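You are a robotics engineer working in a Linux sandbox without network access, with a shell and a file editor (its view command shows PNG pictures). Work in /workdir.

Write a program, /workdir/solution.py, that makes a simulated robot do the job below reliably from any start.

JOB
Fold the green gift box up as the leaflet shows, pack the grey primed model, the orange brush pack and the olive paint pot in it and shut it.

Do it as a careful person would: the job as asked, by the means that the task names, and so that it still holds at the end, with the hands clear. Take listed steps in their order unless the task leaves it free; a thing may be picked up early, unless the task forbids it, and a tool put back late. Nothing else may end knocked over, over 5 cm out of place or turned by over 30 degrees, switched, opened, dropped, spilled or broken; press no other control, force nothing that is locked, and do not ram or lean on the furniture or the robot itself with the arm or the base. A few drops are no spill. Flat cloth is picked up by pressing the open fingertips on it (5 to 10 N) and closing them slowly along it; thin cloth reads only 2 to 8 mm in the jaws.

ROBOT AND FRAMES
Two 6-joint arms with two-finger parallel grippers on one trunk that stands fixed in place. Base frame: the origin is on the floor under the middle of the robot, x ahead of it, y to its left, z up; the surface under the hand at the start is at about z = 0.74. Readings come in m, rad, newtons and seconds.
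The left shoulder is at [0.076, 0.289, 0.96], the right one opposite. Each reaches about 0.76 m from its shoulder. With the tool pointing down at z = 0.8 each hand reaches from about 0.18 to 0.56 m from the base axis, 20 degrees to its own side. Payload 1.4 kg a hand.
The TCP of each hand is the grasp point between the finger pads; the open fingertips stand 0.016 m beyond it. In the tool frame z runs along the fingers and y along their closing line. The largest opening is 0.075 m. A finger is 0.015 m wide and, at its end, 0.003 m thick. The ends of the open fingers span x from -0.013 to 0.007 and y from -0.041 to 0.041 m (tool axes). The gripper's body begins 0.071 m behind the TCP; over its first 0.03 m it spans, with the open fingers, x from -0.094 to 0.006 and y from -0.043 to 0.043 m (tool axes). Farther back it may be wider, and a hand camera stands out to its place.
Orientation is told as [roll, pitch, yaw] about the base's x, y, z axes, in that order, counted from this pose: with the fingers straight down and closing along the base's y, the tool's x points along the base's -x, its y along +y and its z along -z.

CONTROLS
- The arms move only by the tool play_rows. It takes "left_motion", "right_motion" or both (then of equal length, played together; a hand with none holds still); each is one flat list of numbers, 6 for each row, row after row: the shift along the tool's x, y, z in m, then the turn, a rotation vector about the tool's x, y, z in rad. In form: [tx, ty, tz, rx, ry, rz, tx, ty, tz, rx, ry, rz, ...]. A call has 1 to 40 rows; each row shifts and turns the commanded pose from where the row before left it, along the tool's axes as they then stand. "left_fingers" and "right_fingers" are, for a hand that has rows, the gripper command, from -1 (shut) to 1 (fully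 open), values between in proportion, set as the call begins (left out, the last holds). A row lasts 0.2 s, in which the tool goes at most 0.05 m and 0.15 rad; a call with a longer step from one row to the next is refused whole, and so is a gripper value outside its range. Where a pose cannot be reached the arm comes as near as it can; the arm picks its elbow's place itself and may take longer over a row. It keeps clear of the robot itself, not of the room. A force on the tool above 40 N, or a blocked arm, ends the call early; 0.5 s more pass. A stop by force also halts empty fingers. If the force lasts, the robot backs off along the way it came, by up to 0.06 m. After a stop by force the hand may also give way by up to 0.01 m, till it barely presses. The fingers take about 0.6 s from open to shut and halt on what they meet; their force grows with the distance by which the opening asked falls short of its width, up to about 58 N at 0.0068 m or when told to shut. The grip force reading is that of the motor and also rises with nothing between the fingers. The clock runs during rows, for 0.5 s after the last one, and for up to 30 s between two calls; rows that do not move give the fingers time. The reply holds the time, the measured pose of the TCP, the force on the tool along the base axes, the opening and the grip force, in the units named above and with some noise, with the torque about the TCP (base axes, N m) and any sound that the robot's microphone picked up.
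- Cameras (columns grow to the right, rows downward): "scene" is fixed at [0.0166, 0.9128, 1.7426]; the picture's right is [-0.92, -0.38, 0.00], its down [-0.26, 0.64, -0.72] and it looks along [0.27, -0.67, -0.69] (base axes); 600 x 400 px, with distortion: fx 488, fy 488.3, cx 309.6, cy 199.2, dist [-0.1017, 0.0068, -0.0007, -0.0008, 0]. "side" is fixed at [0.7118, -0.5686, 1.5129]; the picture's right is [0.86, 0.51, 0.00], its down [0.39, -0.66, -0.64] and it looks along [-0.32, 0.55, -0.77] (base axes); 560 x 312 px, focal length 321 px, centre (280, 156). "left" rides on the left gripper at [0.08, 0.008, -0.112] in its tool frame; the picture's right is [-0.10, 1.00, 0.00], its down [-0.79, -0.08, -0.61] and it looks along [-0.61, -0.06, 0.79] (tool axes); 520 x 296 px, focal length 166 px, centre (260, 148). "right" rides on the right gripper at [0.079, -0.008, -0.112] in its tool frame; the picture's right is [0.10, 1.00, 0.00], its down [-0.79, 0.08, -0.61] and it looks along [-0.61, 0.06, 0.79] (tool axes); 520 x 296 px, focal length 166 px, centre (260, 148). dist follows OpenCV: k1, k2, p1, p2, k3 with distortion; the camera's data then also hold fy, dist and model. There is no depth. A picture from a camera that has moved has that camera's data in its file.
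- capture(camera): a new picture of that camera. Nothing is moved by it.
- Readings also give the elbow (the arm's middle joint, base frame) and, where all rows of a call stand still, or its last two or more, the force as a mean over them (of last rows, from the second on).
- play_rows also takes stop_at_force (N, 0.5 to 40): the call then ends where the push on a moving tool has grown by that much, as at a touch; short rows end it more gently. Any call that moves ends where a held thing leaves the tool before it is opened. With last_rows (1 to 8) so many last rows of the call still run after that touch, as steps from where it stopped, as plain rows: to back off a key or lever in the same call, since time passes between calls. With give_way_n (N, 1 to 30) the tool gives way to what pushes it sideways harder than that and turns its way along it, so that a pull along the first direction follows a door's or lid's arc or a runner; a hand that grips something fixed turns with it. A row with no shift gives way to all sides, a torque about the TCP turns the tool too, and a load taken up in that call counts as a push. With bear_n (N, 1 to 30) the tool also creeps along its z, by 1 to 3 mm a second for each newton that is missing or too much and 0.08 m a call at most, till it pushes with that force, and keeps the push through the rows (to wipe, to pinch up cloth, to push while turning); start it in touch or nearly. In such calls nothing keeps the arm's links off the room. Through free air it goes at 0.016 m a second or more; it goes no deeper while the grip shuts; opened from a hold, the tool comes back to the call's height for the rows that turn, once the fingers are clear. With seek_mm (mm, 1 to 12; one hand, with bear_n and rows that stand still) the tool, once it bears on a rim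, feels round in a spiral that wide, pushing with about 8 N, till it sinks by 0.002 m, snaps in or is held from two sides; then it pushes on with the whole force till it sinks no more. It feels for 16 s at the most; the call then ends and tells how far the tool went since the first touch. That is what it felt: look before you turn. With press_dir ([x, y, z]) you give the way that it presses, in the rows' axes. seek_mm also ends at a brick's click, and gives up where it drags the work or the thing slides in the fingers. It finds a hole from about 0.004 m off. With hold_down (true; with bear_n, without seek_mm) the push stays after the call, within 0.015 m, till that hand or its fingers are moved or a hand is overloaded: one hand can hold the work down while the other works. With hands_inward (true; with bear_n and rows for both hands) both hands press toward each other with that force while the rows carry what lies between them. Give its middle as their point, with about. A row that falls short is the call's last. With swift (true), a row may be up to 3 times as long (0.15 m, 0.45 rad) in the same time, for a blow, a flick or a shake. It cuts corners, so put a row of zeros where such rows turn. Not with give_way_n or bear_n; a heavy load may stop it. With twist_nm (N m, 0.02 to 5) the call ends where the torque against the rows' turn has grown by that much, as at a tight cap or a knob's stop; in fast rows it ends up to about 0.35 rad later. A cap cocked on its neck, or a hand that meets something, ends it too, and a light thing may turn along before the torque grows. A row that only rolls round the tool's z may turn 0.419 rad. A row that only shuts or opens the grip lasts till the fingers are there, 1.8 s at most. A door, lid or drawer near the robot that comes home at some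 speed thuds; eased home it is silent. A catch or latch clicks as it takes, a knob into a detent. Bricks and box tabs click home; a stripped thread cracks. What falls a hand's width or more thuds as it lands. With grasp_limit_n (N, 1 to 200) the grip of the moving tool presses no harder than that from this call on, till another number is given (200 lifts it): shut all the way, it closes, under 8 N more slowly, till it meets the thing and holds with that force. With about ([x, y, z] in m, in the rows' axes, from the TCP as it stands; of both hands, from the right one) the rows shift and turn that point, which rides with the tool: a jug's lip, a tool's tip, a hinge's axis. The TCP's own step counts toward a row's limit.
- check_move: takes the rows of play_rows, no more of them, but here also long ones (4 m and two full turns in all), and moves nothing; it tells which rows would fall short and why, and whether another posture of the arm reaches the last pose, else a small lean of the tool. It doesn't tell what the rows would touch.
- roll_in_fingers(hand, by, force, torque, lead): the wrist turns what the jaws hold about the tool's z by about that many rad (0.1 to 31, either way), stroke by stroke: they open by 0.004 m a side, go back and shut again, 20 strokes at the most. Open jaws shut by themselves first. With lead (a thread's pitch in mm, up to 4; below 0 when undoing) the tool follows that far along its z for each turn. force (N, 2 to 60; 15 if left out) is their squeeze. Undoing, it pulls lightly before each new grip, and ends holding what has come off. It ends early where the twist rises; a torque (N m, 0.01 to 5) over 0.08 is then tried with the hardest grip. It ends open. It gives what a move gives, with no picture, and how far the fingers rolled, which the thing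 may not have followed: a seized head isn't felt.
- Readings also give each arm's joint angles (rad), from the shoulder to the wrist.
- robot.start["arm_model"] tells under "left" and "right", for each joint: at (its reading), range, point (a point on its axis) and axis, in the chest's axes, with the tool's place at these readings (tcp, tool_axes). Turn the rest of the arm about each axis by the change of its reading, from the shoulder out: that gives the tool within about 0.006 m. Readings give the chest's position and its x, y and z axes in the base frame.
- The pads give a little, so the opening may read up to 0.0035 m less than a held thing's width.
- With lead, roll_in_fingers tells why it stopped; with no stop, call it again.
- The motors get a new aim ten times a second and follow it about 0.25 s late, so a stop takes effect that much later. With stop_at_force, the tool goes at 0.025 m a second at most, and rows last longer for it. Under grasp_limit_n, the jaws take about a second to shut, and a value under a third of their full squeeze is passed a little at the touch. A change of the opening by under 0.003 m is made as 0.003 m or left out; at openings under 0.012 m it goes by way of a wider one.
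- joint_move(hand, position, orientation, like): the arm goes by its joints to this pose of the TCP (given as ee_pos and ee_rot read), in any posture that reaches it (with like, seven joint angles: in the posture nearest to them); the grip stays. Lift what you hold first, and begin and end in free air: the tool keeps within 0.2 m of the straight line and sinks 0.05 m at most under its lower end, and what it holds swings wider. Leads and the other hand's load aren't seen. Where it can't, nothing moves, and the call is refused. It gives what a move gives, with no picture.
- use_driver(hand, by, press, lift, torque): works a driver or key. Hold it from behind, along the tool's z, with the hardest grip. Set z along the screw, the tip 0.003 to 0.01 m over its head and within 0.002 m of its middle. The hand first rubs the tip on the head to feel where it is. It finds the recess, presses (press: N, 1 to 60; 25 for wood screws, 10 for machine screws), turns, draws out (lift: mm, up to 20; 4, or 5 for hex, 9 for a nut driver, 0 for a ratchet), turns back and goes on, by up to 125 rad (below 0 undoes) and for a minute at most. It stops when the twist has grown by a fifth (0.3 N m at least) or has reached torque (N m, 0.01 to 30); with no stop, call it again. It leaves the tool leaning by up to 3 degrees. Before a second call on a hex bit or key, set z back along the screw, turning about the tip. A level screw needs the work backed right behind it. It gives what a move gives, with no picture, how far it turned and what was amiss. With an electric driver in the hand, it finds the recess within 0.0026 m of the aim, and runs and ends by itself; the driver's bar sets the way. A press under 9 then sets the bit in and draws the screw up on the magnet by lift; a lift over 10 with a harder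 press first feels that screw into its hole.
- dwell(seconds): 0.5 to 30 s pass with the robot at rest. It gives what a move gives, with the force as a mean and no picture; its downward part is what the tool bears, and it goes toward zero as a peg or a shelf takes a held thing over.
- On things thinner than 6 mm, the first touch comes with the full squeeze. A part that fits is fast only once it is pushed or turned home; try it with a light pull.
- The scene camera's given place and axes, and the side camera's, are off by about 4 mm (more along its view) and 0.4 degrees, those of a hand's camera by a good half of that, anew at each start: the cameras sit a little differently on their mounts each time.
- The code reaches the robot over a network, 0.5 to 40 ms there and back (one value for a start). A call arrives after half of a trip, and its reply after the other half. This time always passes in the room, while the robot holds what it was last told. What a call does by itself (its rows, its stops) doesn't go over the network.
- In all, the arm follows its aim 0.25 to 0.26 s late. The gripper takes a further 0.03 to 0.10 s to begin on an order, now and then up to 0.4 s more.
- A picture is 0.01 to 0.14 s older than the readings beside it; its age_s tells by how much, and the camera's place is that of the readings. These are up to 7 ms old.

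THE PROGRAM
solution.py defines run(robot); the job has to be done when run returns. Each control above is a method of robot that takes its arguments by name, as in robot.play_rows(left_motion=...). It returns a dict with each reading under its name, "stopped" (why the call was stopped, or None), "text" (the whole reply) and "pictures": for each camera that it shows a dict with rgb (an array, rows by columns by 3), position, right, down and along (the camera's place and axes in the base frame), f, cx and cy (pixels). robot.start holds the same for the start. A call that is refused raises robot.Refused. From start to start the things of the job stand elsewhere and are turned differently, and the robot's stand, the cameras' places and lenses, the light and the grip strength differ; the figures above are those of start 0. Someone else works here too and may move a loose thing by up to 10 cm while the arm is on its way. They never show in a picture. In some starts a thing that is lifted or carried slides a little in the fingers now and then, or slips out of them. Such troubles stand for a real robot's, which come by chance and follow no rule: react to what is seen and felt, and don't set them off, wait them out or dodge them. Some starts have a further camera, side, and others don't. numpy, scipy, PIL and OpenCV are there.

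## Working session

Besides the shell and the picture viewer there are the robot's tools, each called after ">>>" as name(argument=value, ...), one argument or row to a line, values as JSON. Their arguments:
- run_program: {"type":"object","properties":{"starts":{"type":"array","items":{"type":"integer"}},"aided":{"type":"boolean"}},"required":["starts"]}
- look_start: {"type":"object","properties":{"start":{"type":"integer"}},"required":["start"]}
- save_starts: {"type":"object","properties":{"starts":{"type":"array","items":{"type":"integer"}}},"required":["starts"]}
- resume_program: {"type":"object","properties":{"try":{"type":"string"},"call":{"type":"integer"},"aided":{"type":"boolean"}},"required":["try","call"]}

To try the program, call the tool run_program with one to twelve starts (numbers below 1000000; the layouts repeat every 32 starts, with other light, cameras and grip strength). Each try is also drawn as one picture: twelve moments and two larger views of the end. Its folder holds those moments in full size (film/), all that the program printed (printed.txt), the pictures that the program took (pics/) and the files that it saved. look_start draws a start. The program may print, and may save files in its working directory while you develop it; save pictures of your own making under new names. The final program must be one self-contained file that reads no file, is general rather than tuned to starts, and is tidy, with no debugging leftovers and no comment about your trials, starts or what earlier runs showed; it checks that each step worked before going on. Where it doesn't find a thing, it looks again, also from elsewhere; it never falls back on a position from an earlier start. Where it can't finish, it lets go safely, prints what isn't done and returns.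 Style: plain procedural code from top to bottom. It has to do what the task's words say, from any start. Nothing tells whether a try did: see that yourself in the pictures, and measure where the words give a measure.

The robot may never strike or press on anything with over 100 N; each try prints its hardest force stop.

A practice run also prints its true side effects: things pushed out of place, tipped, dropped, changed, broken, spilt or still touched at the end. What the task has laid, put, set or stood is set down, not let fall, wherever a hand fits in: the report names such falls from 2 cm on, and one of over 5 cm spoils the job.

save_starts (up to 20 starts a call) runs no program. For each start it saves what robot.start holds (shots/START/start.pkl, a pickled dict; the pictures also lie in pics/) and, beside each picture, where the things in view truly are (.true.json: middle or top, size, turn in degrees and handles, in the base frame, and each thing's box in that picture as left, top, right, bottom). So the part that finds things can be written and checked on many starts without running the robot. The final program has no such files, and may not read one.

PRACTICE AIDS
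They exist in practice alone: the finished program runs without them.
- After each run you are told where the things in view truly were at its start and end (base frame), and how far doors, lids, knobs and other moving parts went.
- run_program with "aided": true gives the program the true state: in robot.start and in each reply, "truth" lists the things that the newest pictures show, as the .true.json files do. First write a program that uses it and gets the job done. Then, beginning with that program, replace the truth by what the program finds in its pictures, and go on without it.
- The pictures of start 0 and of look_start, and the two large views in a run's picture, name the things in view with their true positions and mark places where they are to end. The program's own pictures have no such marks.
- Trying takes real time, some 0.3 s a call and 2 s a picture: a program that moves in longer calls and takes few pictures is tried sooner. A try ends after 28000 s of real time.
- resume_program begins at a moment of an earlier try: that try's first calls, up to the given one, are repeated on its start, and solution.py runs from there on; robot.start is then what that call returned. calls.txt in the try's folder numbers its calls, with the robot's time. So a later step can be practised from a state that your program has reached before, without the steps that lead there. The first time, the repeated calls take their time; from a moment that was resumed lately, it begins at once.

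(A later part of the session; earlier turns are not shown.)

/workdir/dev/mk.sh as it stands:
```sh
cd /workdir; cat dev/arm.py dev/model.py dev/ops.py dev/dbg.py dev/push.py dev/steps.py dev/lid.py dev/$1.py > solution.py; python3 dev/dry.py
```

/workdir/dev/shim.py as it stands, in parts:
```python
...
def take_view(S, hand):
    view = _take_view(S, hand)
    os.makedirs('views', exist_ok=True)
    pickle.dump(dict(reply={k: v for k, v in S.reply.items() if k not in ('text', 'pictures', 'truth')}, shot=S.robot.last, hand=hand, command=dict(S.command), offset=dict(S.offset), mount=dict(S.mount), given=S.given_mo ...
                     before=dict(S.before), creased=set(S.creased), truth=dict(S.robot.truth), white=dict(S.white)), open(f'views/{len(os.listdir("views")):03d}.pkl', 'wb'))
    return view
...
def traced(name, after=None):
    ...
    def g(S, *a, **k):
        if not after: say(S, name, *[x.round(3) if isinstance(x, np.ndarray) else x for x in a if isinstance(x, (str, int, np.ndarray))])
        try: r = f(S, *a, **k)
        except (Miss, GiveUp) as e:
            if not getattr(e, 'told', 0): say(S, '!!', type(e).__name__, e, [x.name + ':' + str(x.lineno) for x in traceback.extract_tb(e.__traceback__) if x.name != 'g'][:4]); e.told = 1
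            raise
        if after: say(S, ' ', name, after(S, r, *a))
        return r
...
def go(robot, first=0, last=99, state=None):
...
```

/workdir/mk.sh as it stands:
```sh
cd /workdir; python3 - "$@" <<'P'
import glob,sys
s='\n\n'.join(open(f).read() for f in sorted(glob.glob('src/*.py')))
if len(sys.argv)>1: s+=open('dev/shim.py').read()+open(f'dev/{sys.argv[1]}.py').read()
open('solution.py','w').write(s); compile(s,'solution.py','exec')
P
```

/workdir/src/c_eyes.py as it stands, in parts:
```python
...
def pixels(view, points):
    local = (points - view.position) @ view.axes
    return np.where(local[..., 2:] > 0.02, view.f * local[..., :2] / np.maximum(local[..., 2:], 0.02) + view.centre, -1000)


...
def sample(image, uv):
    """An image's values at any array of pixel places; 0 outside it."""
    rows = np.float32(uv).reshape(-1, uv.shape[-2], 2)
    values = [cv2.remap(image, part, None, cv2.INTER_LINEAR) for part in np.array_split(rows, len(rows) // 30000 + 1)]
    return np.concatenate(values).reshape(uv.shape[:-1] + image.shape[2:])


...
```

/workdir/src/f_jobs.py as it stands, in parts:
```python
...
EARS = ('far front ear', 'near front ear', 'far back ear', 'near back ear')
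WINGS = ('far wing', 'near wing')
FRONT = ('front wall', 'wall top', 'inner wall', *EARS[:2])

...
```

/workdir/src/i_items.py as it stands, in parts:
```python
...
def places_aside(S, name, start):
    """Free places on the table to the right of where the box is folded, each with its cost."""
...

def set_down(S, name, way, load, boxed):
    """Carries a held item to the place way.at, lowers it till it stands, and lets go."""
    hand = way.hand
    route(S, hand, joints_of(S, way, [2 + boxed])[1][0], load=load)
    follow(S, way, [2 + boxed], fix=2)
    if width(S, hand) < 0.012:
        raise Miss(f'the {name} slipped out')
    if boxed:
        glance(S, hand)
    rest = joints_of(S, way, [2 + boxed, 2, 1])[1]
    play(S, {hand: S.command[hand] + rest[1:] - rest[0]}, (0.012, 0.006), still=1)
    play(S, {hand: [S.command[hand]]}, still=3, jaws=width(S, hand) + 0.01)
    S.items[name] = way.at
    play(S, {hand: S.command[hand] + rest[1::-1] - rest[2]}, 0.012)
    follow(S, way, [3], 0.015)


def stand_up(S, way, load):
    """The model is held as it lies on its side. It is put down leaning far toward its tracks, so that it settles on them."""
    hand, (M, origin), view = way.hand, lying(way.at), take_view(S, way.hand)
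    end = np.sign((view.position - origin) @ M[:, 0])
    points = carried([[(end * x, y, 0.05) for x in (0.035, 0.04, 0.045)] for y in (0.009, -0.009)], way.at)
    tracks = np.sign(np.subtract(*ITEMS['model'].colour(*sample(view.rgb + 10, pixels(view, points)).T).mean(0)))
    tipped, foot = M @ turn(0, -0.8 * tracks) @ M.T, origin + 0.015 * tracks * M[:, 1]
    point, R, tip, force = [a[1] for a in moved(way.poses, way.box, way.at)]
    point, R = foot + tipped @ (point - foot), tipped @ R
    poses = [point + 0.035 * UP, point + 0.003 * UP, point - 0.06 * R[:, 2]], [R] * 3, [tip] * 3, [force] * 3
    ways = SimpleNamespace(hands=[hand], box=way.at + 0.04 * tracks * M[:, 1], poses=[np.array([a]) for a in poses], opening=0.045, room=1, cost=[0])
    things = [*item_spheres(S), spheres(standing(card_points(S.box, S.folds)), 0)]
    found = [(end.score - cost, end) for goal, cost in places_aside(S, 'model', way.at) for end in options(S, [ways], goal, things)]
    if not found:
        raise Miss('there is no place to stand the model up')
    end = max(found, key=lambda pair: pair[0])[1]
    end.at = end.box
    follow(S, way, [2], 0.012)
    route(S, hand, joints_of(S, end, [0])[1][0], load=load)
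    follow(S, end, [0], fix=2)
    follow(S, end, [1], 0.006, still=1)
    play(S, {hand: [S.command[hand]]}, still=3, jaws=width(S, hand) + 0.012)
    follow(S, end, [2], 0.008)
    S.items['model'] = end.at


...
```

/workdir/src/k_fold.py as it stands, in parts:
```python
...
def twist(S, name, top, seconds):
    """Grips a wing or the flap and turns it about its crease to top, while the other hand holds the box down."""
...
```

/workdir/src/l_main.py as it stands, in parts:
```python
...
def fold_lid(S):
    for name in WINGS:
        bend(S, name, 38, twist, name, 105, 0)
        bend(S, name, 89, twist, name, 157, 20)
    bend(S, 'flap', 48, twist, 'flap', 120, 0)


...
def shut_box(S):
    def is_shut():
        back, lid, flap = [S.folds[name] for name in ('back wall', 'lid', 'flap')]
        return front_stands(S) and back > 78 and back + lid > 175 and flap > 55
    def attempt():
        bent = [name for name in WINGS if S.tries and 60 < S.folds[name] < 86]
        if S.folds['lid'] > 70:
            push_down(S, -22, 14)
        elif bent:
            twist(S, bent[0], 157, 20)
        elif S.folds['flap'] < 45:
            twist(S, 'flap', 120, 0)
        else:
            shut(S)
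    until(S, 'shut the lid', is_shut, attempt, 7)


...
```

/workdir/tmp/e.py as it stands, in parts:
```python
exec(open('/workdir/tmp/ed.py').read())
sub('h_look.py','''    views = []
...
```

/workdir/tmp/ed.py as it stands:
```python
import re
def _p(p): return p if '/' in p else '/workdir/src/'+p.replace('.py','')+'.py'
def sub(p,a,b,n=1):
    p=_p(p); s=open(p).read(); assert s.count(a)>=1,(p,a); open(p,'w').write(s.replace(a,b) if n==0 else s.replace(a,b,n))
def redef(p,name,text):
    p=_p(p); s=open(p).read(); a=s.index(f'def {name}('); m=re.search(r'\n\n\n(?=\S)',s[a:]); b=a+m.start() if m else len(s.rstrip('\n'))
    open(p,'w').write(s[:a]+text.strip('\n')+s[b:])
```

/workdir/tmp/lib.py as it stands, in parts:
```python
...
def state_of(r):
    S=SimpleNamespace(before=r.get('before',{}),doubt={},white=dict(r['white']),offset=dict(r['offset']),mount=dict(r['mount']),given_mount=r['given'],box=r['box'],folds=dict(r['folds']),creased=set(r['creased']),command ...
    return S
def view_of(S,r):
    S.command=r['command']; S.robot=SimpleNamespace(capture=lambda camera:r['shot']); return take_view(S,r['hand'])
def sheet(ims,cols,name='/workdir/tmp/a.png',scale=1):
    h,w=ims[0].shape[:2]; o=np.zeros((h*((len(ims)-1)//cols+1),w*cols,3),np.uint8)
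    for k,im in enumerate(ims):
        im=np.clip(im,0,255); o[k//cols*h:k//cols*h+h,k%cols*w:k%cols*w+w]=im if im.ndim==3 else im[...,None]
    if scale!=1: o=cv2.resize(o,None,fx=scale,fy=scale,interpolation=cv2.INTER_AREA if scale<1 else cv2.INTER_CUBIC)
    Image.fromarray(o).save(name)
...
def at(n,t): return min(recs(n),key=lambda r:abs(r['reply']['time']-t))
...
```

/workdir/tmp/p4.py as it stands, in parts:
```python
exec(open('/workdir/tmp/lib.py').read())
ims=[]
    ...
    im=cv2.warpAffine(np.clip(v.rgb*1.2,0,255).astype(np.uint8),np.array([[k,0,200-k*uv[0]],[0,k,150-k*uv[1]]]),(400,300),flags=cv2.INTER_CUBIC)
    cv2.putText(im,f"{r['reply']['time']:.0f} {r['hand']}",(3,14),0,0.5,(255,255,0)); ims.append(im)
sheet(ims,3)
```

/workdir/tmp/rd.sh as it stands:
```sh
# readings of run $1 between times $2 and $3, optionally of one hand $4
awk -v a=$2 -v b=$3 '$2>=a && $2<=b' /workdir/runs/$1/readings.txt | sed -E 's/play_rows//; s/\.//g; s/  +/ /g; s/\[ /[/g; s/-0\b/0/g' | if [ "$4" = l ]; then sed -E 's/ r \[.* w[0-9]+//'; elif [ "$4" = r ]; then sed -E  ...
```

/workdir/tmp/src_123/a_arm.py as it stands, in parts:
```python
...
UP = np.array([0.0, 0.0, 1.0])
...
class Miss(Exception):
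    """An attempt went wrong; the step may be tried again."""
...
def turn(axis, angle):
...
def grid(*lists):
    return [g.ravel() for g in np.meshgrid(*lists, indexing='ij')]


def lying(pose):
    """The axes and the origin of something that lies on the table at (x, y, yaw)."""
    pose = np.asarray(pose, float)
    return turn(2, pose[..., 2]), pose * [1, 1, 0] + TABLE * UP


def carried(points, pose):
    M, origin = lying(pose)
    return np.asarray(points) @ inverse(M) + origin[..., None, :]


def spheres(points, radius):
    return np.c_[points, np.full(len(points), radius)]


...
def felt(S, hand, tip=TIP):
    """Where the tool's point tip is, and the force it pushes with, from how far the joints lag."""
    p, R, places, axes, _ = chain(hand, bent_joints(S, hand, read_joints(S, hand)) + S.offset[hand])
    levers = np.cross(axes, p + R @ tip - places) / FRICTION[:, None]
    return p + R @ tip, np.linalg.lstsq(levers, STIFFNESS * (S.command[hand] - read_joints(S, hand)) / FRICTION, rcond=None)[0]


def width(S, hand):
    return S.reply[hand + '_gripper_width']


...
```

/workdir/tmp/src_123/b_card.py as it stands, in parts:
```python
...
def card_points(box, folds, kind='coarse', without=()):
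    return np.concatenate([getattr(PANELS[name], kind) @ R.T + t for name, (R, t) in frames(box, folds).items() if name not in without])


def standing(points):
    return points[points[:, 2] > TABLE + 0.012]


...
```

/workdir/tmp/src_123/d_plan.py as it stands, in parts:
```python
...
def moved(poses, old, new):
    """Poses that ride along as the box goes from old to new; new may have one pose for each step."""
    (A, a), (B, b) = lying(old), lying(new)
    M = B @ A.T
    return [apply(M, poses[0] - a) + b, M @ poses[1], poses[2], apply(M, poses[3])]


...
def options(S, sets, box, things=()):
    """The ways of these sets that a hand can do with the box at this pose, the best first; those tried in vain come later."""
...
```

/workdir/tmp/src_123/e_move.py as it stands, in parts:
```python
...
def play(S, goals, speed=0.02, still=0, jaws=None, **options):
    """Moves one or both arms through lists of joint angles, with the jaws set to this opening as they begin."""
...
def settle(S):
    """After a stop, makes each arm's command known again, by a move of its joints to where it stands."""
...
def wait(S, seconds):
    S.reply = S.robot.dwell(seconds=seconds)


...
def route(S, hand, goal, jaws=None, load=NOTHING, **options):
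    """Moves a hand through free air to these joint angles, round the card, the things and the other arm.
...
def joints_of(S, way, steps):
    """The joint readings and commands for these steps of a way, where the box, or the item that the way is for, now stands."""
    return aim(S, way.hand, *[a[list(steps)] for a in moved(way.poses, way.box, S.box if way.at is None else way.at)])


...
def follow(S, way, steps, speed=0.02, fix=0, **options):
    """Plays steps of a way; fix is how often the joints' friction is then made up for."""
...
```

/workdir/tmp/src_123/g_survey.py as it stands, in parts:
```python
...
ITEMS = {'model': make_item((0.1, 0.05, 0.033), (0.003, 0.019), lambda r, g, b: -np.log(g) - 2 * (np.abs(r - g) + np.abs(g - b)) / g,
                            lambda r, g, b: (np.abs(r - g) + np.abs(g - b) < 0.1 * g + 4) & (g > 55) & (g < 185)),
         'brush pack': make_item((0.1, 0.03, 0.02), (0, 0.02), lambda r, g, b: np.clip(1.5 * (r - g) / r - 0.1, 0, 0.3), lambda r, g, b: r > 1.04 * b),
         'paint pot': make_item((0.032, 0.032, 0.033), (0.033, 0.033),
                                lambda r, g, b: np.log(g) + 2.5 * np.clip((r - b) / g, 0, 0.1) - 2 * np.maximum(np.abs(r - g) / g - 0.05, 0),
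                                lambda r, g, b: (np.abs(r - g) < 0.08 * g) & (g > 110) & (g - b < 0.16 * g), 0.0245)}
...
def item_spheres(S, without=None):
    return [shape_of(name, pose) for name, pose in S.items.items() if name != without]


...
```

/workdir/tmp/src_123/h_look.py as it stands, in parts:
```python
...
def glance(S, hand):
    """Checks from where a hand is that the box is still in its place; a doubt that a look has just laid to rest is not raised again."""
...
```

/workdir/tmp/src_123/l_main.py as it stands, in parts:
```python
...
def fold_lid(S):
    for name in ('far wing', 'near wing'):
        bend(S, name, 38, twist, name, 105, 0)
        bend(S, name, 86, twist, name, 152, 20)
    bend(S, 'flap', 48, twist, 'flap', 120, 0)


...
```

>>> resume_program(
  try="123_start83",
  call=860,
  aided=true,
)

```text
start 83: the program ran to its end; ended at 2063 s after 153 calls; force stops 1, the hardest at 40 N; side effects: none; picture: runs/126_start83/film.png
truly, at the start (base frame, m): green gift box middle [0.56, 0.18, 0.741], turned 29.0 degrees; grey primed model middle [0.653, -0.089, 0.757], turned 10.0 degrees; green gift box inside top [0.559, 0.181, 0.743], turned 29.0 degrees; orange brush pack middle [0.493, -0.15, 0.75], turned -174.0 degrees; olive paint pot middle [0.44, -0.091, 0.756], turned 146.0 degrees; green gift box left back ear middle [0.41, 0.212, 0.741], turned to 0.0 degrees (shut 90.0, open 0.0); green gift box left side middle [0.458, 0.124, 0.741], turned to 0.0 degrees (shut 90.0, open 0.0); green gift box left lid wing middle [0.371, 0.304, 0.741], turned to 0.0 degrees (shut 90.0, open 0.0); green gift box back wall middle [0.511, 0.268, 0.741], turned to -0.0 degrees (shut 90.0, open 0.0); green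 gift box left front ear middle [0.508, 0.034, 0.741], turned to -0.0 degrees (shut 90.0, open 0.0); green gift box lid middle [0.465, 0.353, 0.741], turned to -0.0 degrees (shut 90.0, open 0.0); blue box lid middle [0.586, -0.495, 0.757], turned -90.0 degrees; green gift box front wall middle [0.609, 0.091, 0.741], turned to -0.0 degrees (shut 90.0, open 0.0); green gift box wall top middle [0.622, 0.066, 0.741], turned to -0.0 degrees (shut 90.0, open 0.0); green gift box lid flap middle [0.421, 0.433, 0.741], turned to 0.0 degrees (shut 90.0, open 0.0); green gift box inner wall middle [0.636, 0.042, 0.741], turned to -0.0 degrees (shut 90.0, open 0.0)
truly, at the end (base frame, m): green gift box middle [0.509, -0.18, 0.741], turned 11.0 degrees; grey primed model middle [0.519, -0.143, 0.76], turned -81.0 degrees; green gift box inside top [0.509, -0.178, 0.743], turned 11.0 degrees; orange brush pack middle [0.497, -0.206, 0.753], turned -169.0 degrees; olive paint pot middle [0.566, -0.19, 0.759], turned -141.0 degrees; green gift box lid flap middle [0.49, -0.086, 0.928], turned to 72.2 degrees (shut 90.0, open 0.0); green gift box left lid wing middle [0.401, -0.106, 0.854], turned to 76.0 degrees (shut 90.0, open 0.0); green gift box lid middle [0.487, -0.071, 0.85], turned to 38.5 degrees (shut 90.0, open 0.0); green gift box left side middle [0.419, -0.198, 0.766], turned to 89.0 degrees (shut 90.0, open 0.0); green gift box left back ear middle [0.431, -0.12, 0.766], turned to 88.7 degrees (shut 90.0, open 0.0); green gift box right lid wing middle [0.576, -0.072, 0.854], turned to 89.1 degrees (shut 90.0, open 0.0); green gift box wall top middle [0.524, -0.252, 0.791], turned to 88.2 degrees (shut 90.0, open 0.0); green gift box back wall middle [0.491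, -0.089, 0.76], turned to 49.2 degrees (shut 90.0, open 0.0); green gift box inner wall middle [0.523, -0.248, 0.767], turned to 91.0 degrees (shut 90.0, open 0.0); green gift box front wall middle [0.524, -0.255, 0.766], turned to 89.4 degrees (shut 90.0, open 0.0); green gift box right back ear middle [0.558, -0.095, 0.766], turned to 88.5 degrees (shut 90.0, open 0.0)
truly, parts that move: green gift box left back ear turns from 90 (shut) to 0 (open) degrees: 0 at the start, 0 to 90.2 on the way, 88.7 at the end; green gift box left side turns from 90 (shut) to 0 (open) degrees: 0 at the start, 0 to 91.5 on the way, 89 at the end; green gift box left lid wing turns from 90 (shut) to 0 (open) degrees: 0 at the start, 0 to 88.7 on the way, 76 at the end; green gift box back wall turns from 90 (shut) to 0 (open) degrees: -0 at the start, -0 to 90.6 on the way, 49.2 at the end; green gift box left front ear turns from 90 (shut) to 0 (open) degrees: -0 at the start, -0 to -0 on the way, -0 at the end; green gift box lid turns from 90 (shut) to 0 (open) degrees: -0 at the start, -0.9 to 67.8 on the way, 38.5 at the end; green gift box front wall turns from 90 (shut) to 0 (open) degrees: -0 at the start, -0 to 90.5 on the way, 89.4 at the end; green gift box wall top turns from 90 (shut) to 0 (open) degrees: -0 at the start, -0 to 89.2 on the way, 88.2 at the end
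gave up shut_box the hands do not reach the box as they must box 0.501 -0.194 10 off [ -7.7 -13.8  -1.1] NB=89 FB=89 FW=91 BW=46(49) LID=42(38) NW=78 FWi=87 FL=63(72) wt88
```

>>> resume_program(
  try="123_start64",
  call=617,
  aided=true,
)

```text
start 64: the program ran to its end; ended at 1444 s after 82 calls; force stops 1, the hardest at 41 N; side effects: none; picture: runs/127_start64/film.png
truly, at the start (base frame, m): green gift box middle [0.437, 0.139, 0.741], turned -6.0 degrees; grey primed model middle [0.368, -0.155, 0.757], turned 150.0 degrees; green gift box inside top [0.437, 0.14, 0.743], turned -6.0 degrees; orange brush pack middle [0.527, -0.315, 0.75], turned -24.0 degrees; olive paint pot middle [0.549, -0.1, 0.756], turned -145.0 degrees; green gift box left side middle [0.322, 0.15, 0.741], turned to 0.0 degrees (shut 90.0, open 0.0); green gift box left front ear middle [0.312, 0.048, 0.741], turned to -0.0 degrees (shut 90.0, open 0.0); green gift box front wall middle [0.427, 0.038, 0.741], turned to -0.0 degrees (shut 90.0, open 0.0); green gift box left back ear middle [0.332, 0.25, 0.741], turned to 0.0 degrees (shut 90.0, open 0.0); green gift box wall top middle [0.424, 0.01, 0.741], turned to -0.0 degrees (shut 90.0, open 0.0); green gift box inner wall middle [0.422, -0.017, 0.741], turned to 0.0 degrees (shut 90.0, open 0.0); green gift box back wall middle [0.447, 0.239, 0.741], turned to -0.0 degrees (shut 90.0, open 0.0); green gift box right side middle [0.553, 0.127, 0.741], turned to 0.0 degrees (shut 90.0, open 0.0); green gift box left lid wing middle [0.352, 0.349, 0.741], turned to 0.0 degrees (shut 90.0, open 0.0); green gift box right front ear middle [0.542, 0.025, 0.741], turned to -0.0 degrees (shut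 90.0, open 0.0); green gift box lid middle [0.457, 0.335, 0.741], turned to 0.0 degrees (shut 90.0, open 0.0)
truly, at the end (base frame, m): green gift box middle [0.411, -0.267, 0.741], turned -45.0 degrees; grey primed model middle [0.383, -0.291, 0.768], turned 73.0 degrees; green gift box inside top [0.412, -0.266, 0.743], turned -45.0 degrees; orange brush pack middle [0.519, -0.352, 0.75], turned 15.0 degrees; olive paint pot middle [0.477, -0.395, 0.756], turned -146.0 degrees; green gift box left lid wing middle [0.483, -0.073, 0.799], turned to 89.4 degrees (shut 90.0, open 0.0); green gift box left side middle [0.347, -0.202, 0.766], turned to 89.6 degrees (shut 90.0, open 0.0); green gift box left back ear middle [0.419, -0.17, 0.766], turned to 88.2 degrees (shut 90.0, open 0.0); green gift box left front ear middle [0.315, -0.274, 0.766], turned to 89.6 degrees (shut 90.0, open 0.0); green gift box lid middle [0.547, -0.133, 0.781], turned to -1.3 degrees (shut 90.0, open 0.0); green gift box back wall middle [0.482, -0.197, 0.75], turned to 19.7 degrees (shut 90.0, open 0.0); green gift box lid flap middle [0.598, -0.083, 0.823], turned to 59.5 degrees (shut 90.0, open 0.0); green gift box wall top middle [0.359, -0.319, 0.791], turned to 90.5 degrees (shut 90.0, open 0.0); green gift box inner wall middle [0.361, -0.316, 0.766], turned to 88.7 degrees (shut 90.0, open 0.0); green gift box front wall middle [0.356, -0.321, 0.766], turned to 89.4 degrees (shut 90.0, open 0.0); green gift box right back ear middle [0.509, -0.261, 0.766], turned to 88.0 degrees (shut 90.0, open 0.0)
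truly, parts that move: green gift box left side turns from 90 (shut) to 0 (open) degrees: 0 at the start, 0 to 148.7 on the way, 89.6 at the end; green gift box left front ear turns from 90 (shut) to 0 (open) degrees: -0 at the start, -29.9 to 129.3 on the way, 89.6 at the end; green gift box front wall turns from 90 (shut) to 0 (open) degrees: -0 at the start, -4.3 to 90.5 on the way, 89.4 at the end; green gift box left back ear turns from 90 (shut) to 0 (open) degrees: 0 at the start, -30.5 to 148.5 on the way, 88.2 at the end; green gift box wall top turns from 90 (shut) to 0 (open) degrees: -0 at the start, -1.1 to 90.5 on the way, 90.5 at the end; green gift box inner wall turns from 90 (shut) to 0 (open) degrees: 0 at the start, -2.6 to 110 on the way, 88.7 at the end; green gift box back wall turns from 90 (shut) to 0 (open) degrees: -0 at the start, -1.6 to 39.6 on the way, 19.7 at the end; green gift box right side turns from 90 (shut) to 0 (open) degrees: 0 at the start, 0 to 147.4 on the way, 89.5 at the end
gave up the box was lost from sight
```

```bash
cd /workdir; cut -c1-220 runs/126_start83/log.txt;  cut -c1-220 runs/127_start64/log.txt
```

```text
1782s ## 10 shut_box call 0 real 0
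1782s shut
1782s   best_place 0.74 [0.455 0.    0.297]
1782s move_box [0.455 0.    0.297]
1785s   glance 113/136 [-0.4 -0.7  0.4]
1800s   look box 0.454 0.001 17 off [-3.6 -9.9 -1.8] NB=89 FB=90 FW=89 BW=20 LID=-5(-1) NW=90 FWi=88 FL=64(60) wt88
1800s   prepare l2:0.80 r7:0.80
  >> play_rows 1861.6 stopped in row 5 (left hand): the force on the tool passed its limit at 40 N (the readings are from after the stop); the commanded pose is now the measured one
1862s !! Miss stopped in row 5 (left hand): the force on the tool passed its limit at 40 N (the readings are from after the stop); the commanded pose is now the measured one ['shut:1966', 'route:793', 'play:726']
1862s let_go
1884s   look box 0.473 -0.091 18 off [ -6.3 -10.6  -1. ] NB=89 FB=89 FW=89 BW=42(47) LID=40(22) NW=90(75) FWi=89 FL=64(60) wt86
1884s shut
1894s   prepare l3:0.80 r9:0.80
  >> play_rows 1954.8 stopped in row 10 (left hand): the arm was blocked (hand on something outside); the commanded pose is now the measured one
1955s !! Miss stopped in row 10 (left hand): the arm was blocked (hand on something outside); the commanded pose is now the measured one ['shut:1967', 'follow:837', 'play:726']
1955s let_go
1973s   look box 0.500 -0.063 8 off [ -5.3 -14.3  -1.7] NB=91 FB=89 FW=90 BW=43 LID=39 NW=87(81) FWi=88 FL=64(60) wt88
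1973s shut
1984s   prepare l2:0.80 r7:0.70
  >> play_rows 2039.7 stopped in row 6 (right hand): the held thing left the tool; the commanded pose is now the measured one
2040s !! Miss stopped in row 6 (right hand): the held thing left the tool; the commanded pose is now the measured one ['shut:1965', 'follow:837', 'play:726']
2040s let_go
2063s   look box 0.501 -0.194 10 off [ -7.7 -13.8  -1.1] NB=89 FB=89 FW=91 BW=46(49) LID=42(38) NW=78 FWi=87 FL=63(72) wt88
2063s twist near wing 157 20
2063s   best_place 0.00 [0.485 0.04  0.297]
2063s !! GiveUp the hands do not reach the box as they must ['prepare:1683']
1301s carry_item model [0.377 0.045 0.44 ] True
1305s   sight_item 11 [ 0.424 -0.198  0.971]
1307s   sight_item 2 [ 0.423 -0.199  0.975]
1314s stand_up [[ 0.038 -0.01   0.017  0.014]
 [ 0.038  0.014  0.017  0.014]
 [ 0.013 -0.01   0.017  0.014]
 [ 0.013  0.014  0.017  0.014]
 [-0.011 -0.01   0.018  0.014]
 [-0.011  0.014  0.017  0.014]
 [-0.036 -0.01   0.018  0.014]
 [-0.036  0.014  0.018  0.014]
 [ 0.011  0.002  0.004  0.013]
 [-0.049  0.002 -0.     0.005]
 [-0.065  0.002  0.     0.005]
 [-0.08   0.002  0.     0.005]]
1337s   look box 0.406 0.024 25 off [1.7 0.5 0.2] NB=86(88) FB=86(88) FW=89 BW=20 LID=4(-0) NW=91 FWi=90 FL=51(60) wt90
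1337s carry_item model [0.377 0.045 0.44 ] True
1343s   sight_item 29 [ 0.378 -0.275 -1.028]
1350s   look box 0.406 0.024 25 off [1.6 0.1 0.2] NB=86(88) FB=86 FW=89 BW=20 LID=4(-0) NW=91 FWi=90 FL=51(60) wt90
1350s carry_item model [0.377 0.045 0.44 ] True
1356s   sight_item 3 [ 0.378 -0.275 -1.095]
1357s   sight_item 13 [ 0.381 -0.277 -0.896]
1365s   look box 0.406 0.024 25 off [ 1.7 -0.1  0.2] NB=86 FB=86 FW=88 BW=20 LID=4(-0) NW=91 FWi=91 FL=51(60) wt90
1365s carry_item model [0.377 0.045 0.44 ] True
1370s   sight_item 14 [ 0.379 -0.275 -1.101]
1372s   sight_item 2 [ 0.379 -0.275 -1.136]
1386s   glance 124/194 [ 1.5  0.2 -0.2]
  >> play_rows 1388.1 stopped in row 4 (right hand): the held thing left the tool; the commanded pose is now the measured one
  >> play_rows 1399.1 stopped in row 7 (right hand): the force on the tool passed its limit at 41 N (the readings are from after the stop); the commanded pose is now the measured one
1399s !! Miss stopped in row 7 (right hand): the force on the tool passed its limit at 41 N (the readings are from after the stop); the commanded pose is now the measured one ['carry_item:1499', 'set_down:1437', 'play:72
1399s let_go
1444s !! GiveUp the box was lost from sight ['look:1301']
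```

```bash
cd /workdir; sh tmp/rd.sh 127_start64 1307 1402 r | cut -c1-120; python3 - <<'E'
exec(open('/workdir/tmp/lib.py').read())
ims=[]
for t in (1314,1343,1357,1386):
    r=at('127_start64',t); S=state_of(r); v=view_of(S,r); im=np.clip(v.rgb*1.2,0,255).astype(np.uint8); cv2.putText(im,f"{r['reply']['time']:.0f}",(3,14),0,0.5,(255,255,0)); ims.append(im)
    print(r['truth'].get('grey primed model'))
sheet(ims,2)
E
```

```text
4 13070 [428 -195 832] F[-1 -1 0] w725 
6 13089 [428 -196 767] F[0 0 1] w725 
7 13096 [428 -196 767] F[-1 0 1] w725 
8 13143 [428 -197 766] F[0 1 -1] w304 
10 13162 [425 -198 786] F[0 1 -1] w304 
11 13211 [378 -289 800] F[-2 0 1] w304 
12 13218 [378 -289 800] F[0 0 0] w304 
13 13225 [380 -288 801] F[0 -1 -2] w304 
14 13234 [382 -289 802] F[-1 2 -3] w304 
15 13253 [378 -288 767] F[0 0 0] w304 
16 13268 [379 -288 767] F[-2 0 -1] w425 
17 13290 [344 -309 807] F[2 0 -3] w425 
18 13318 [344 -309 807] F[1 1 -1] w425 
20 13357 [308 -53 958] F[-2 -4 -3] w425 
21 13372 [310 -53 958] F[0 2 0] w00 
23 13427 [364 -297 828] F[1 1 0] w722 
25 13448 [364 -297 828] F[0 -1 0] w722 
27 13484 [313 -52 959] F[4 2 0] w722 
28 13501 [313 -53 960] F[1 0 0] w00 
30 13555 [379 -274 831] F[0 0 1] w719 
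32 13566 [376 -273 828] F[-4 0 0] w719 
33 13573 [379 -273 830] F[3 1 -2] w719 
35 13590 [378 -273 829] F[0 1 0] w719 
37 13629 [312 -56 957] F[3 2 0] w719 
38 13646 [311 -55 958] F[1 1 0] w00 
40 13698 [381 -274 832] F[-1 0 0] w722 
42 13712 [378 -270 829] F[1 0 1] w722 
43 13719 [378 -272 829] F[1 0 0] w722 
45 13737 [379 -273 766] F[0 0 2] w722 
46 13744 [378 -272 766] F[-1 0 1] w722 
47 13777 [378 -272 765] F[1 1 0] w512 
48 13789 [376 -272 786] F[2 -1 -3] w512 
49 13841 [375 49 834] F[-3 -3 -1] w512 
50 13848 [375 49 834] F[-2 -3 0] w512 
51 13855 [376 48 833] F[-2 0 -1] w512 
52 13863 [376 48 834] F[-1 -1 -2] w512 
54 13881 [377 50 806] F[-6 -6 0] w310 
55 13888 joint_move [377 50 807] F[5 6 0] w214 
56 13895 joint_move [377 51 807] F[-6 -6 -1] w214 
57 13951 [380 -267 809] F[0 1 12] w217 
58 13958 [380 -267 809] F[0 0 11] w214 
59 13966 [381 -267 808] F[0 1 20] w217 
60 13973 [382 -265 807] F[-3 -2 27] w217 
61 13991 [373 -262 809] F[-1 0 2] w217 
62 13998 joint_move [373 -262 809] F[-1 -1 6] w214 
63 14006 joint_move [372 -261 810] F[2 -1 -1] w214 
{'name': 'grey primed model', 'centre': [0.426, -0.197, 0.765], 'size': [0.05, 0.134, 0.033], 'yaw': -37.0, 'tilt': 94, 'foot_top_z': [0.739, 0.792], 'time': None}
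{'name': 'grey primed model', 'centre': [0.391, -0.287, 0.763], 'size': [0.05, 0.134, 0.033], 'yaw': -149.0, 'tilt': 128, 'foot_top_z': [0.733, 0.792], 'time': None}
{'name': 'grey primed model', 'centre': [0.391, -0.287, 0.763], 'size': [0.05, 0.134, 0.033], 'yaw': -149.0, 'tilt': 128, 'foot_top_z': [0.733, 0.792], 'time': None}
{'name': 'grey primed model', 'centre': [0.392, 0.049, 0.828], 'size': [0.05, 0.134, 0.033], 'yaw': -61.0, 'tilt': 128, 'foot_top_z': [0.798, 0.859], 'time': None}
```

View /workdir/tmp/a.png

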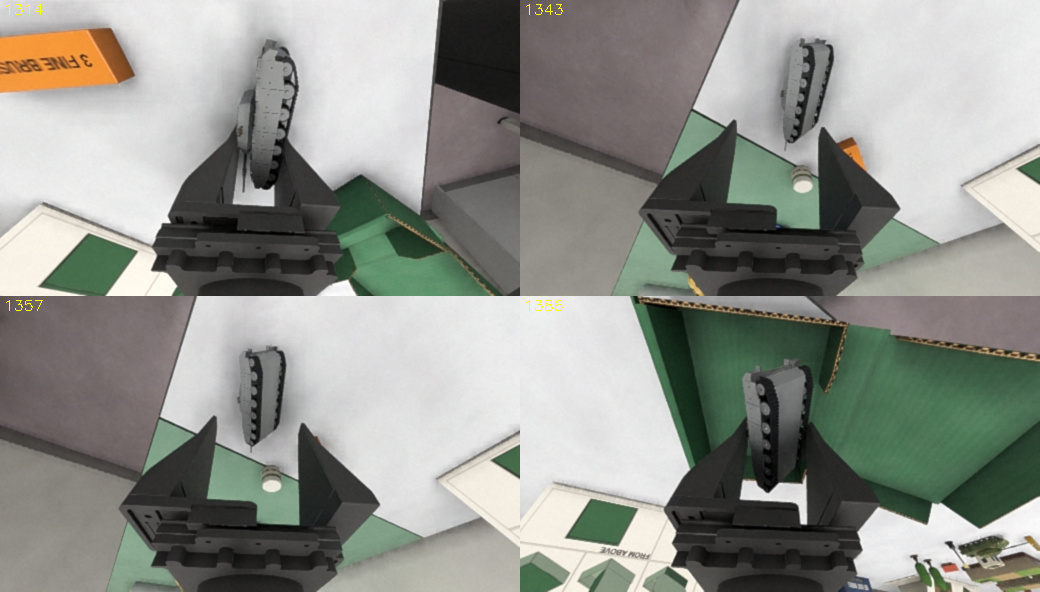

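```bash
cd /workdir; python3 - <<'E'
exec(open('/workdir/tmp/lib.py').read())
r=at('127_start64',1314); S=state_of(r); v=view_of(S,r); pose=np.array([0.423,-0.199,0.975]); M,o=lying(pose)
print((felt(S,'right')[0]-o)@M*1e3, (v.position-o)@M*1e3)
end=np.sign((v.position-o)@M[:,0])
im=cv2.resize(np.clip(v.rgb*1.2,0,255).astype(np.uint8),None,fx=3,fy=3,interpolation=cv2.INTER_CUBIC)
for y in np.arange(-0.024,0.025,0.003):
    P=carried([(end*x,y,0.05) for x in (0.035,0.04,0.045)],pose); uv=pixels(v,P)
    print(round(y*1e3), ITEMS['model'].colour(*sample(v.rgb+10,uv).T).round(2), sample(v.rgb,uv)[:,1].round())
    for p in uv: cv2.circle(im,tuple(np.int32(p*3+1)),2,(255,0,0) if abs(y)<1e-4 else (0,0,255),-1)
sheet([im[:600,500:1100]],1)
E
```

```text
[-0.744 -0.027  5.086] [-76.925  -7.547 133.992]
-24 [-5.02 -5.09 -5.13] [140. 150. 156.]
-21 [-4.96 -5.03 -5.07] [131. 141. 147.]
-18 [-4.93 -4.95 -5.01] [122. 130. 138.]
-15 [-4.88 -4.89 -4.94] [118. 120. 127.]
-12 [-4.93 -4.85 -4.57] [119. 116.  79.]
-9 [-4.53 -4.7  -4.52] [79. 93. 73.]
-6 [-4.39 -4.15 -4.77] [ 69.  50. 104.]
-3 [-4.87 -4.92 -4.94] [117. 122. 128.]
0 [-4.85 -4.8  -4.95] [113. 107. 126.]
3 [-4.91 -4.94 -4.95] [124. 127. 128.]
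6 [-4.94 -4.95 -4.97] [127. 129. 129.]
9 [-4.89 -4.83 -4.14] [120. 111.  52.]
12 [-4.91 -4.16 -4.98] [122.  52. 133.]
15 [-4.62 -4.76 -4.93] [ 88. 103. 127.]
18 [-5.15 -5.15 -5.19] [160. 161. 165.]
21 [-5.19 -5.18 -5.2 ] [167. 166. 168.]
24 [-5.25 -5.24 -5.25] [177. 177. 177.]
```

View /workdir/tmp/a.png

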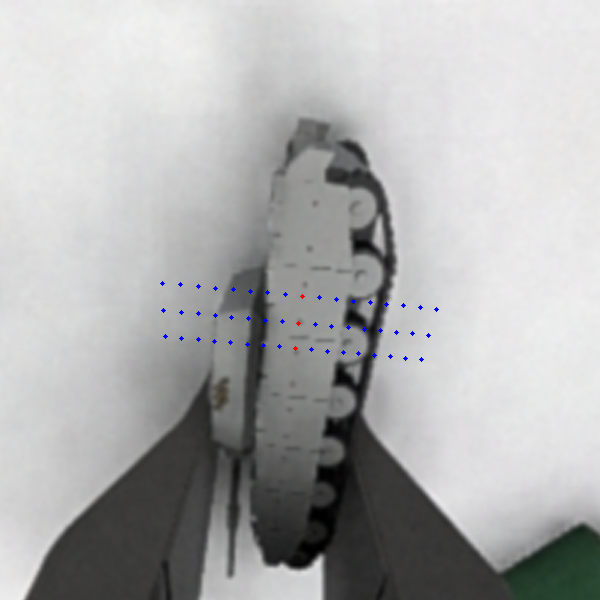

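```bash
cd /workdir; python3 - <<'E'
exec(open('/workdir/tmp/ed.py').read())
sub('i_items','''    points = carried([[(end * x, y, 0.05) for x in (0.035, 0.04, 0.045)] for y in (0.009, -0.009)], way.at)
    tracks = np.sign(np.subtract(*ITEMS['model'].colour(*sample(view.rgb + 10, pixels(view, points)).T).mean(0)))
''','''    x, y = grid(np.arange(0.03, 0.07, 0.002), np.arange(0.01, 0.016, 0.001))
    darkest = [np.percentile(sample(view.rgb.max(-1), pixels(view, carried(np.c_[end * x, side * y, 0 * x + 0.05], way.at))), 10) for side in (1, -1)]
    tracks = 1 if darkest[0] < darkest[1] else -1
''')
sub('i_items','''It is put down leaning far toward its tracks, so that it settles on them."""''','''It is put down leaning far toward its dark tracks, so that it settles on them."""''')
redef('i_items','set_down','''
def hover(S, name, way, load, boxed):
    """Carries a held item to just over the place way.at."""
    route(S, way.hand, joints_of(S, way, [2 + boxed])[1][0], load=load)
    follow(S, way, [2 + boxed], fix=2)
    if width(S, way.hand) < 0.012:
        raise Miss(f'the {name} slipped out')
    if boxed:
        glance(S, way.hand)


def set_down(S, name, way, boxed):
    """Lowers a held item till it stands, and lets go."""
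    hand, rest = way.hand, joints_of(S, way, [2 + boxed, 2, 1])[1]
    play(S, {hand: S.command[hand] + rest[1:] - rest[0]}, (0.012, 0.006), still=1)
    play(S, {hand: [S.command[hand]]}, still=3, jaws=width(S, hand) + 0.01)
    S.items[name] = way.at
    play(S, {hand: S.command[hand] + rest[1::-1] - rest[2]}, 0.012)
    follow(S, way, [3], 0.015)
''')
sub('i_items','''        set_down(S, name, way, load, boxed)
    except Miss:
        if name in S.items or width(S, hand) < 0.012:
            raise
        settle(S)
        way.at = origin
        set_down(S, name, way, load, False)
''','''        hover(S, name, way, load, boxed)
    except Miss:
        wait(S, 1.5)
        if width(S, hand) < 0.012:
            raise
        settle(S)
        way.at, boxed = origin, False
        hover(S, name, way, load, boxed)
    set_down(S, name, way, boxed)
''')
sub('i_items','''    route(S, hand, joints_of(S, end, [0])[1][0], load=load)
    follow(S, end, [0], fix=2)
    follow(S, end, [1], 0.006, still=1)''','''    hover(S, 'model', end, load, False)
    follow(S, end, [1], 0.006, still=1)''')
sub('i_items','''    poses = [point + 0.035 * UP, point + 0.003 * UP, point - 0.06 * R[:, 2]], [R] * 3''','''    poses = [point - 0.06 * R[:, 2], point + 0.003 * UP, point + 0.035 * UP], [R] * 3''')
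sub('i_items','''    follow(S, end, [2], 0.008)
    S.items['model']''','''    follow(S, end, [0], 0.008)
    S.items['model']''')
sub('l_main','''        bent = [name for name in WINGS if S.tries and 60 < S.folds[name] < 86]
''','')
sub('l_main','''        elif bent:
            twist(S, bent[0], 157, 20)
''','')
sub('l_main','attempt, 7)','attempt, 6)')
sub('l_main','''for name in WINGS:''','''for name in ('far wing', 'near wing'):''')
sub('f_jobs','''WINGS = ('far wing', 'near wing')
''','')
E
sed -i "s/if isinstance(x, (str, int, np.ndarray))\]/if isinstance(x, (str, int, np.ndarray)) and np.size(x) < 4]/" dev/shim.py
python3 - <<'E'
exec(open('/workdir/tmp/lib.py').read())
r=at('127_start64',1314); S=state_of(r); view=view_of(S,r); M,o=lying(np.array([0.423,-0.199,0.975]))
x, y = grid(np.arange(0.03, 0.07, 0.002), np.arange(0.01, 0.016, 0.001))
for dx in (-0.04,-0.02,0,0.02,0.04):
  for dy in (-0.003,0,0.003):
    pose=np.array([0.423,-0.199,0.975])+dx*M[:,0]+dy*M[:,1]
    print(dx,dy,[np.percentile(sample(view.rgb.max(-1), pixels(view, carried(np.c_[-x, side * y, 0 * x + 0.05], pose))), 10).round() for side in (1, -1)])
E
./mk.sh r5
```

```text
-0.04 -0.003 [np.float32(0.0), np.float32(0.0)]
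-0.04 0 [np.float32(0.0), np.float32(0.0)]
-0.04 0.003 [np.float32(0.0), np.float32(0.0)]
-0.02 -0.003 [np.float32(0.0), np.float32(0.0)]
-0.02 0 [np.float32(0.0), np.float32(0.0)]
-0.02 0.003 [np.float32(0.0), np.float32(0.0)]
0 -0.003 [np.float32(47.0), np.float32(115.0)]
0 0 [np.float32(39.0), np.float32(94.0)]
0 0.003 [np.float32(48.0), np.float32(44.0)]
0.02 -0.003 [np.float32(26.0), np.float32(40.0)]
0.02 0 [np.float32(22.0), np.float32(65.0)]
0.02 0.003 [np.float32(29.0), np.float32(42.0)]
0.04 -0.003 [np.float32(8.0), np.float32(40.0)]
0.04 0 [np.float32(6.0), np.float32(40.0)]
0.04 0.003 [np.float32(8.0), np.float32(37.0)]
```

```bash
cd /workdir; python3 - <<'E'
exec(open('/workdir/tmp/ed.py').read())
redef('i_items','stand_up','''
def stand_up(S, way, load):
    """The model is held as it lies on its side. It is put down leaning far toward its dark tracks, so that it settles on them."""
    hand, (M, origin), view = way.hand, lying(way.at), take_view(S, way.hand)
    point, R, tip, force = [a[1] for a in moved(way.poses, way.box, way.at)]
    x, y = grid(np.arange(0.03, 0.066, 0.002) * np.sign(R[:, 0] @ M[:, 0]), np.arange(0.0115, 0.017, 0.001))
    strips = [sample(view.rgb.max(-1), pixels(view, carried(np.c_[x, side * y, 0 * x + 0.05], way.at))) for side in (1, -1)]
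    tracks = 1 if np.percentile(strips[0], 10) < np.percentile(strips[1], 10) else -1
    tipped, foot = M @ turn(0, -0.8 * tracks) @ M.T, origin + 0.015 * tracks * M[:, 1]
    point, R = foot + tipped @ (point - foot), tipped @ R
    poses = [point - 0.06 * R[:, 2], point + 0.003 * UP, point + 0.035 * UP], [R] * 3, [tip] * 3, [force] * 3
    ways = SimpleNamespace(hands=[hand], box=way.at + 0.04 * tracks * M[:, 1], poses=[np.array([a]) for a in poses], opening=0.045, room=1, cost=[0])
    things = [*item_spheres(S), spheres(standing(card_points(S.box, S.folds)), 0)]
    found = [(end.score - cost, end) for goal, cost in places_aside(S, 'model', way.at) for end in options(S, [ways], goal, things)]
    if not found:
        raise Miss('there is no place to stand the model up')
    end = max(found, key=lambda pair: pair[0])[1]
    end.at = end.box
    follow(S, way, [2], 0.012)
    hover(S, 'model', end, load, False)
    follow(S, end, [1], 0.006, still=1)
    play(S, {hand: [S.command[hand]]}, still=3, jaws=width(S, hand) + 0.012)
    follow(S, end, [0], 0.008)
    S.items['model'] = end.at
''')
E
./mk.sh r5
```

```text
(no output)
```

>>> resume_program(
  try="123_start64",
  call=617,
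  aided=true,
)

```text
start 64: the program ran to its end; ended at 1568 s after 156 calls; force stops 0; side effects: none; picture: runs/128_start64/film.png
truly, at the start (base frame, m): green gift box middle [0.437, 0.139, 0.741], turned -6.0 degrees; grey primed model middle [0.368, -0.155, 0.757], turned 150.0 degrees; green gift box inside top [0.437, 0.14, 0.743], turned -6.0 degrees; orange brush pack middle [0.527, -0.315, 0.75], turned -24.0 degrees; olive paint pot middle [0.549, -0.1, 0.756], turned -145.0 degrees; green gift box left side middle [0.322, 0.15, 0.741], turned to 0.0 degrees (shut 90.0, open 0.0); green gift box left front ear middle [0.312, 0.048, 0.741], turned to -0.0 degrees (shut 90.0, open 0.0); green gift box front wall middle [0.427, 0.038, 0.741], turned to -0.0 degrees (shut 90.0, open 0.0); green gift box left back ear middle [0.332, 0.25, 0.741], turned to 0.0 degrees (shut 90.0, open 0.0); green gift box wall top middle [0.424, 0.01, 0.741], turned to -0.0 degrees (shut 90.0, open 0.0); green gift box inner wall middle [0.422, -0.017, 0.741], turned to 0.0 degrees (shut 90.0, open 0.0); green gift box back wall middle [0.447, 0.239, 0.741], turned to -0.0 degrees (shut 90.0, open 0.0); green gift box right side middle [0.553, 0.127, 0.741], turned to 0.0 degrees (shut 90.0, open 0.0); green gift box left lid wing middle [0.352, 0.349, 0.741], turned to 0.0 degrees (shut 90.0, open 0.0); green gift box right front ear middle [0.542, 0.025, 0.741], turned to -0.0 degrees (shut 90.0, open 0.0); green gift box lid middle [0.457, 0.335, 0.741], turned to 0.0 degrees (shut 90.0, open 0.0)
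truly, at the end (base frame, m): green gift box middle [0.406, 0.022, 0.741], turned 24.0 degrees; grey primed model middle [0.395, 0.049, 0.76], turned 114.0 degrees; green gift box inside top [0.405, 0.023, 0.743], turned 24.0 degrees; orange brush pack middle [0.399, -0.014, 0.753], turned 24.0 degrees; olive paint pot middle [0.467, 0.02, 0.759], turned -40.0 degrees; blue box lid middle [0.486, -0.645, 0.757], turned -90.0 degrees; green gift box back wall middle [0.374, 0.092, 0.766], turned to 87.6 degrees (shut 90.0, open 0.0); green gift box right back ear middle [0.434, 0.115, 0.766], turned to 89.4 degrees (shut 90.0, open 0.0); green gift box left back ear middle [0.317, 0.062, 0.766], turned to 89.4 degrees (shut 90.0, open 0.0)
truly, parts that move: green gift box left side turns from 90 (shut) to 0 (open) degrees: 0 at the start, 0 to 89.7 on the way, 89.7 at the end; green gift box left front ear turns from 90 (shut) to 0 (open) degrees: -0 at the start, -0 to 89.6 on the way, 89.6 at the end; green gift box front wall turns from 90 (shut) to 0 (open) degrees: -0 at the start, -0 to 90.3 on the way, 89.4 at the end; green gift box left back ear turns from 90 (shut) to 0 (open) degrees: 0 at the start, 0 to 90 on the way, 89.4 at the end; green gift box wall top turns from 90 (shut) to 0 (open) degrees: -0 at the start, -0 to 91.4 on the way, 90.7 at the end; green gift box inner wall turns from 90 (shut) to 0 (open) degrees: 0 at the start, 0 to 89 on the way, 89 at the end; green gift box back wall turns from 90 (shut) to 0 (open) degrees: -0 at the start, -0 to 90.5 on the way, 87.6 at the end; green gift box right side turns from 90 (shut) to 0 (open) degrees: 0 at the start, 0 to 89.7 on the way, 89.7 at the end
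done box 0.407 0.020 25 off [ 1.4 -1.7  0.5] NB=86(89) FB=84(89) FW=82(89) BW=85(88) LID=95 NW=91 FWi=90 FL=88(84) wt91
```

```bash
cd /workdir; cut -c1-220 runs/128_start64/log.txt
```

```text
1301s carry_item model [0.377 0.045 0.44 ] True
1305s   sight_item 6 [ 0.417 -0.209  1.048]
1307s   sight_item 16 [ 0.423 -0.199  0.967]
1314s   look box 0.406 0.024 25 off [1.6 0.  0.2] NB=86(88) FB=86 FW=89 BW=20 LID=4(-0) NW=91 FWi=91 FL=51(60) wt90
1314s carry_item model [0.377 0.045 0.44 ] True
1318s   sight_item 3 [ 0.424 -0.201  0.983]
1319s   sight_item 1 [ 0.423 -0.2    0.978]
1327s stand_up
1345s   look box 0.405 0.024 25 off [1.4 0.1 0.2] NB=86(88) FB=86 FW=88 BW=20(22) LID=4(-0) NW=91 FWi=91 FL=51(60) wt90
1345s carry_item model [0.377 0.045 0.44 ] True
1348s   sight_item 62 [ 0.338 -0.261  1.081]
1354s   look box 0.406 0.024 25 off [ 1.6 -0.5  0.2] NB=86 FB=86 FW=89 BW=20(22) LID=4(-0) NW=91 FWi=90 FL=51(60) wt90
1354s carry_item model [0.377 0.044 0.439] True
1358s   sight_item 6 [ 0.341 -0.26   1.14 ]
1360s   sight_item 2 [ 0.342 -0.26   1.118]
1374s   glance 133/205 [ 1.3  1.1 -0.2]
1380s   sight_item 8 [0.375 0.043 0.558]
1386s   look box 0.405 0.024 25 off [1.3 0.3 0.2] NB=88 FB=88 FW=89 BW=25(22) LID=-4(-0) NW=91 FWi=90 FL=60 wt90
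1386s carry_item brush pack [ 0.398 -0.01   3.581] True
1390s   sight_item 2 [ 0.522 -0.318  2.722]
1392s   sight_item 1 [ 0.522 -0.319  2.72 ]
1407s   glance 106/174 [-2.   0.3  0.1]
1413s   sight_item 3 [ 0.401 -0.01   3.585]
1418s   look box 0.405 0.024 25 off [0.9 0.3 0.2] NB=88 FB=88 FW=88 BW=24 LID=-4(-0) NW=91 FWi=89 FL=60 wt90
1418s carry_item paint pot [0.466 0.024 1.837] True
1423s   sight_item 5 [ 0.469 -0.383  0.   ]
1424s   sight_item 2 [ 0.468 -0.382  0.   ]
1440s   glance 81/134 [-0.1 -0.5 -0.4]
1446s   sight_item 1 [0.467 0.025 1.837]
1454s   look box 0.405 0.024 25 off [1.3 0.5 0.2] NB=88 FB=89 FW=88 BW=25(22) LID=-4(-0) NW=91 FWi=89 FL=60 wt90
1454s shut
1454s   prepare l3:0.45 r7:0.80
1554s   look box 0.407 0.020 25 off [ 1.4 -1.7  0.5] NB=86(89) FB=84(89) FW=82(89) BW=85(88) LID=95 NW=91 FWi=90 FL=88(84) wt91
1554s let_go
```

```bash
cd /workdir; ./mk.sh r1; rm -rf tmp/src_129; cp -r src tmp/src_129; df -h /workdir | tail -1; du -sh runs
```

```text
/dev/vda        252G   11G   71G  14% /
9.0G	runs
```

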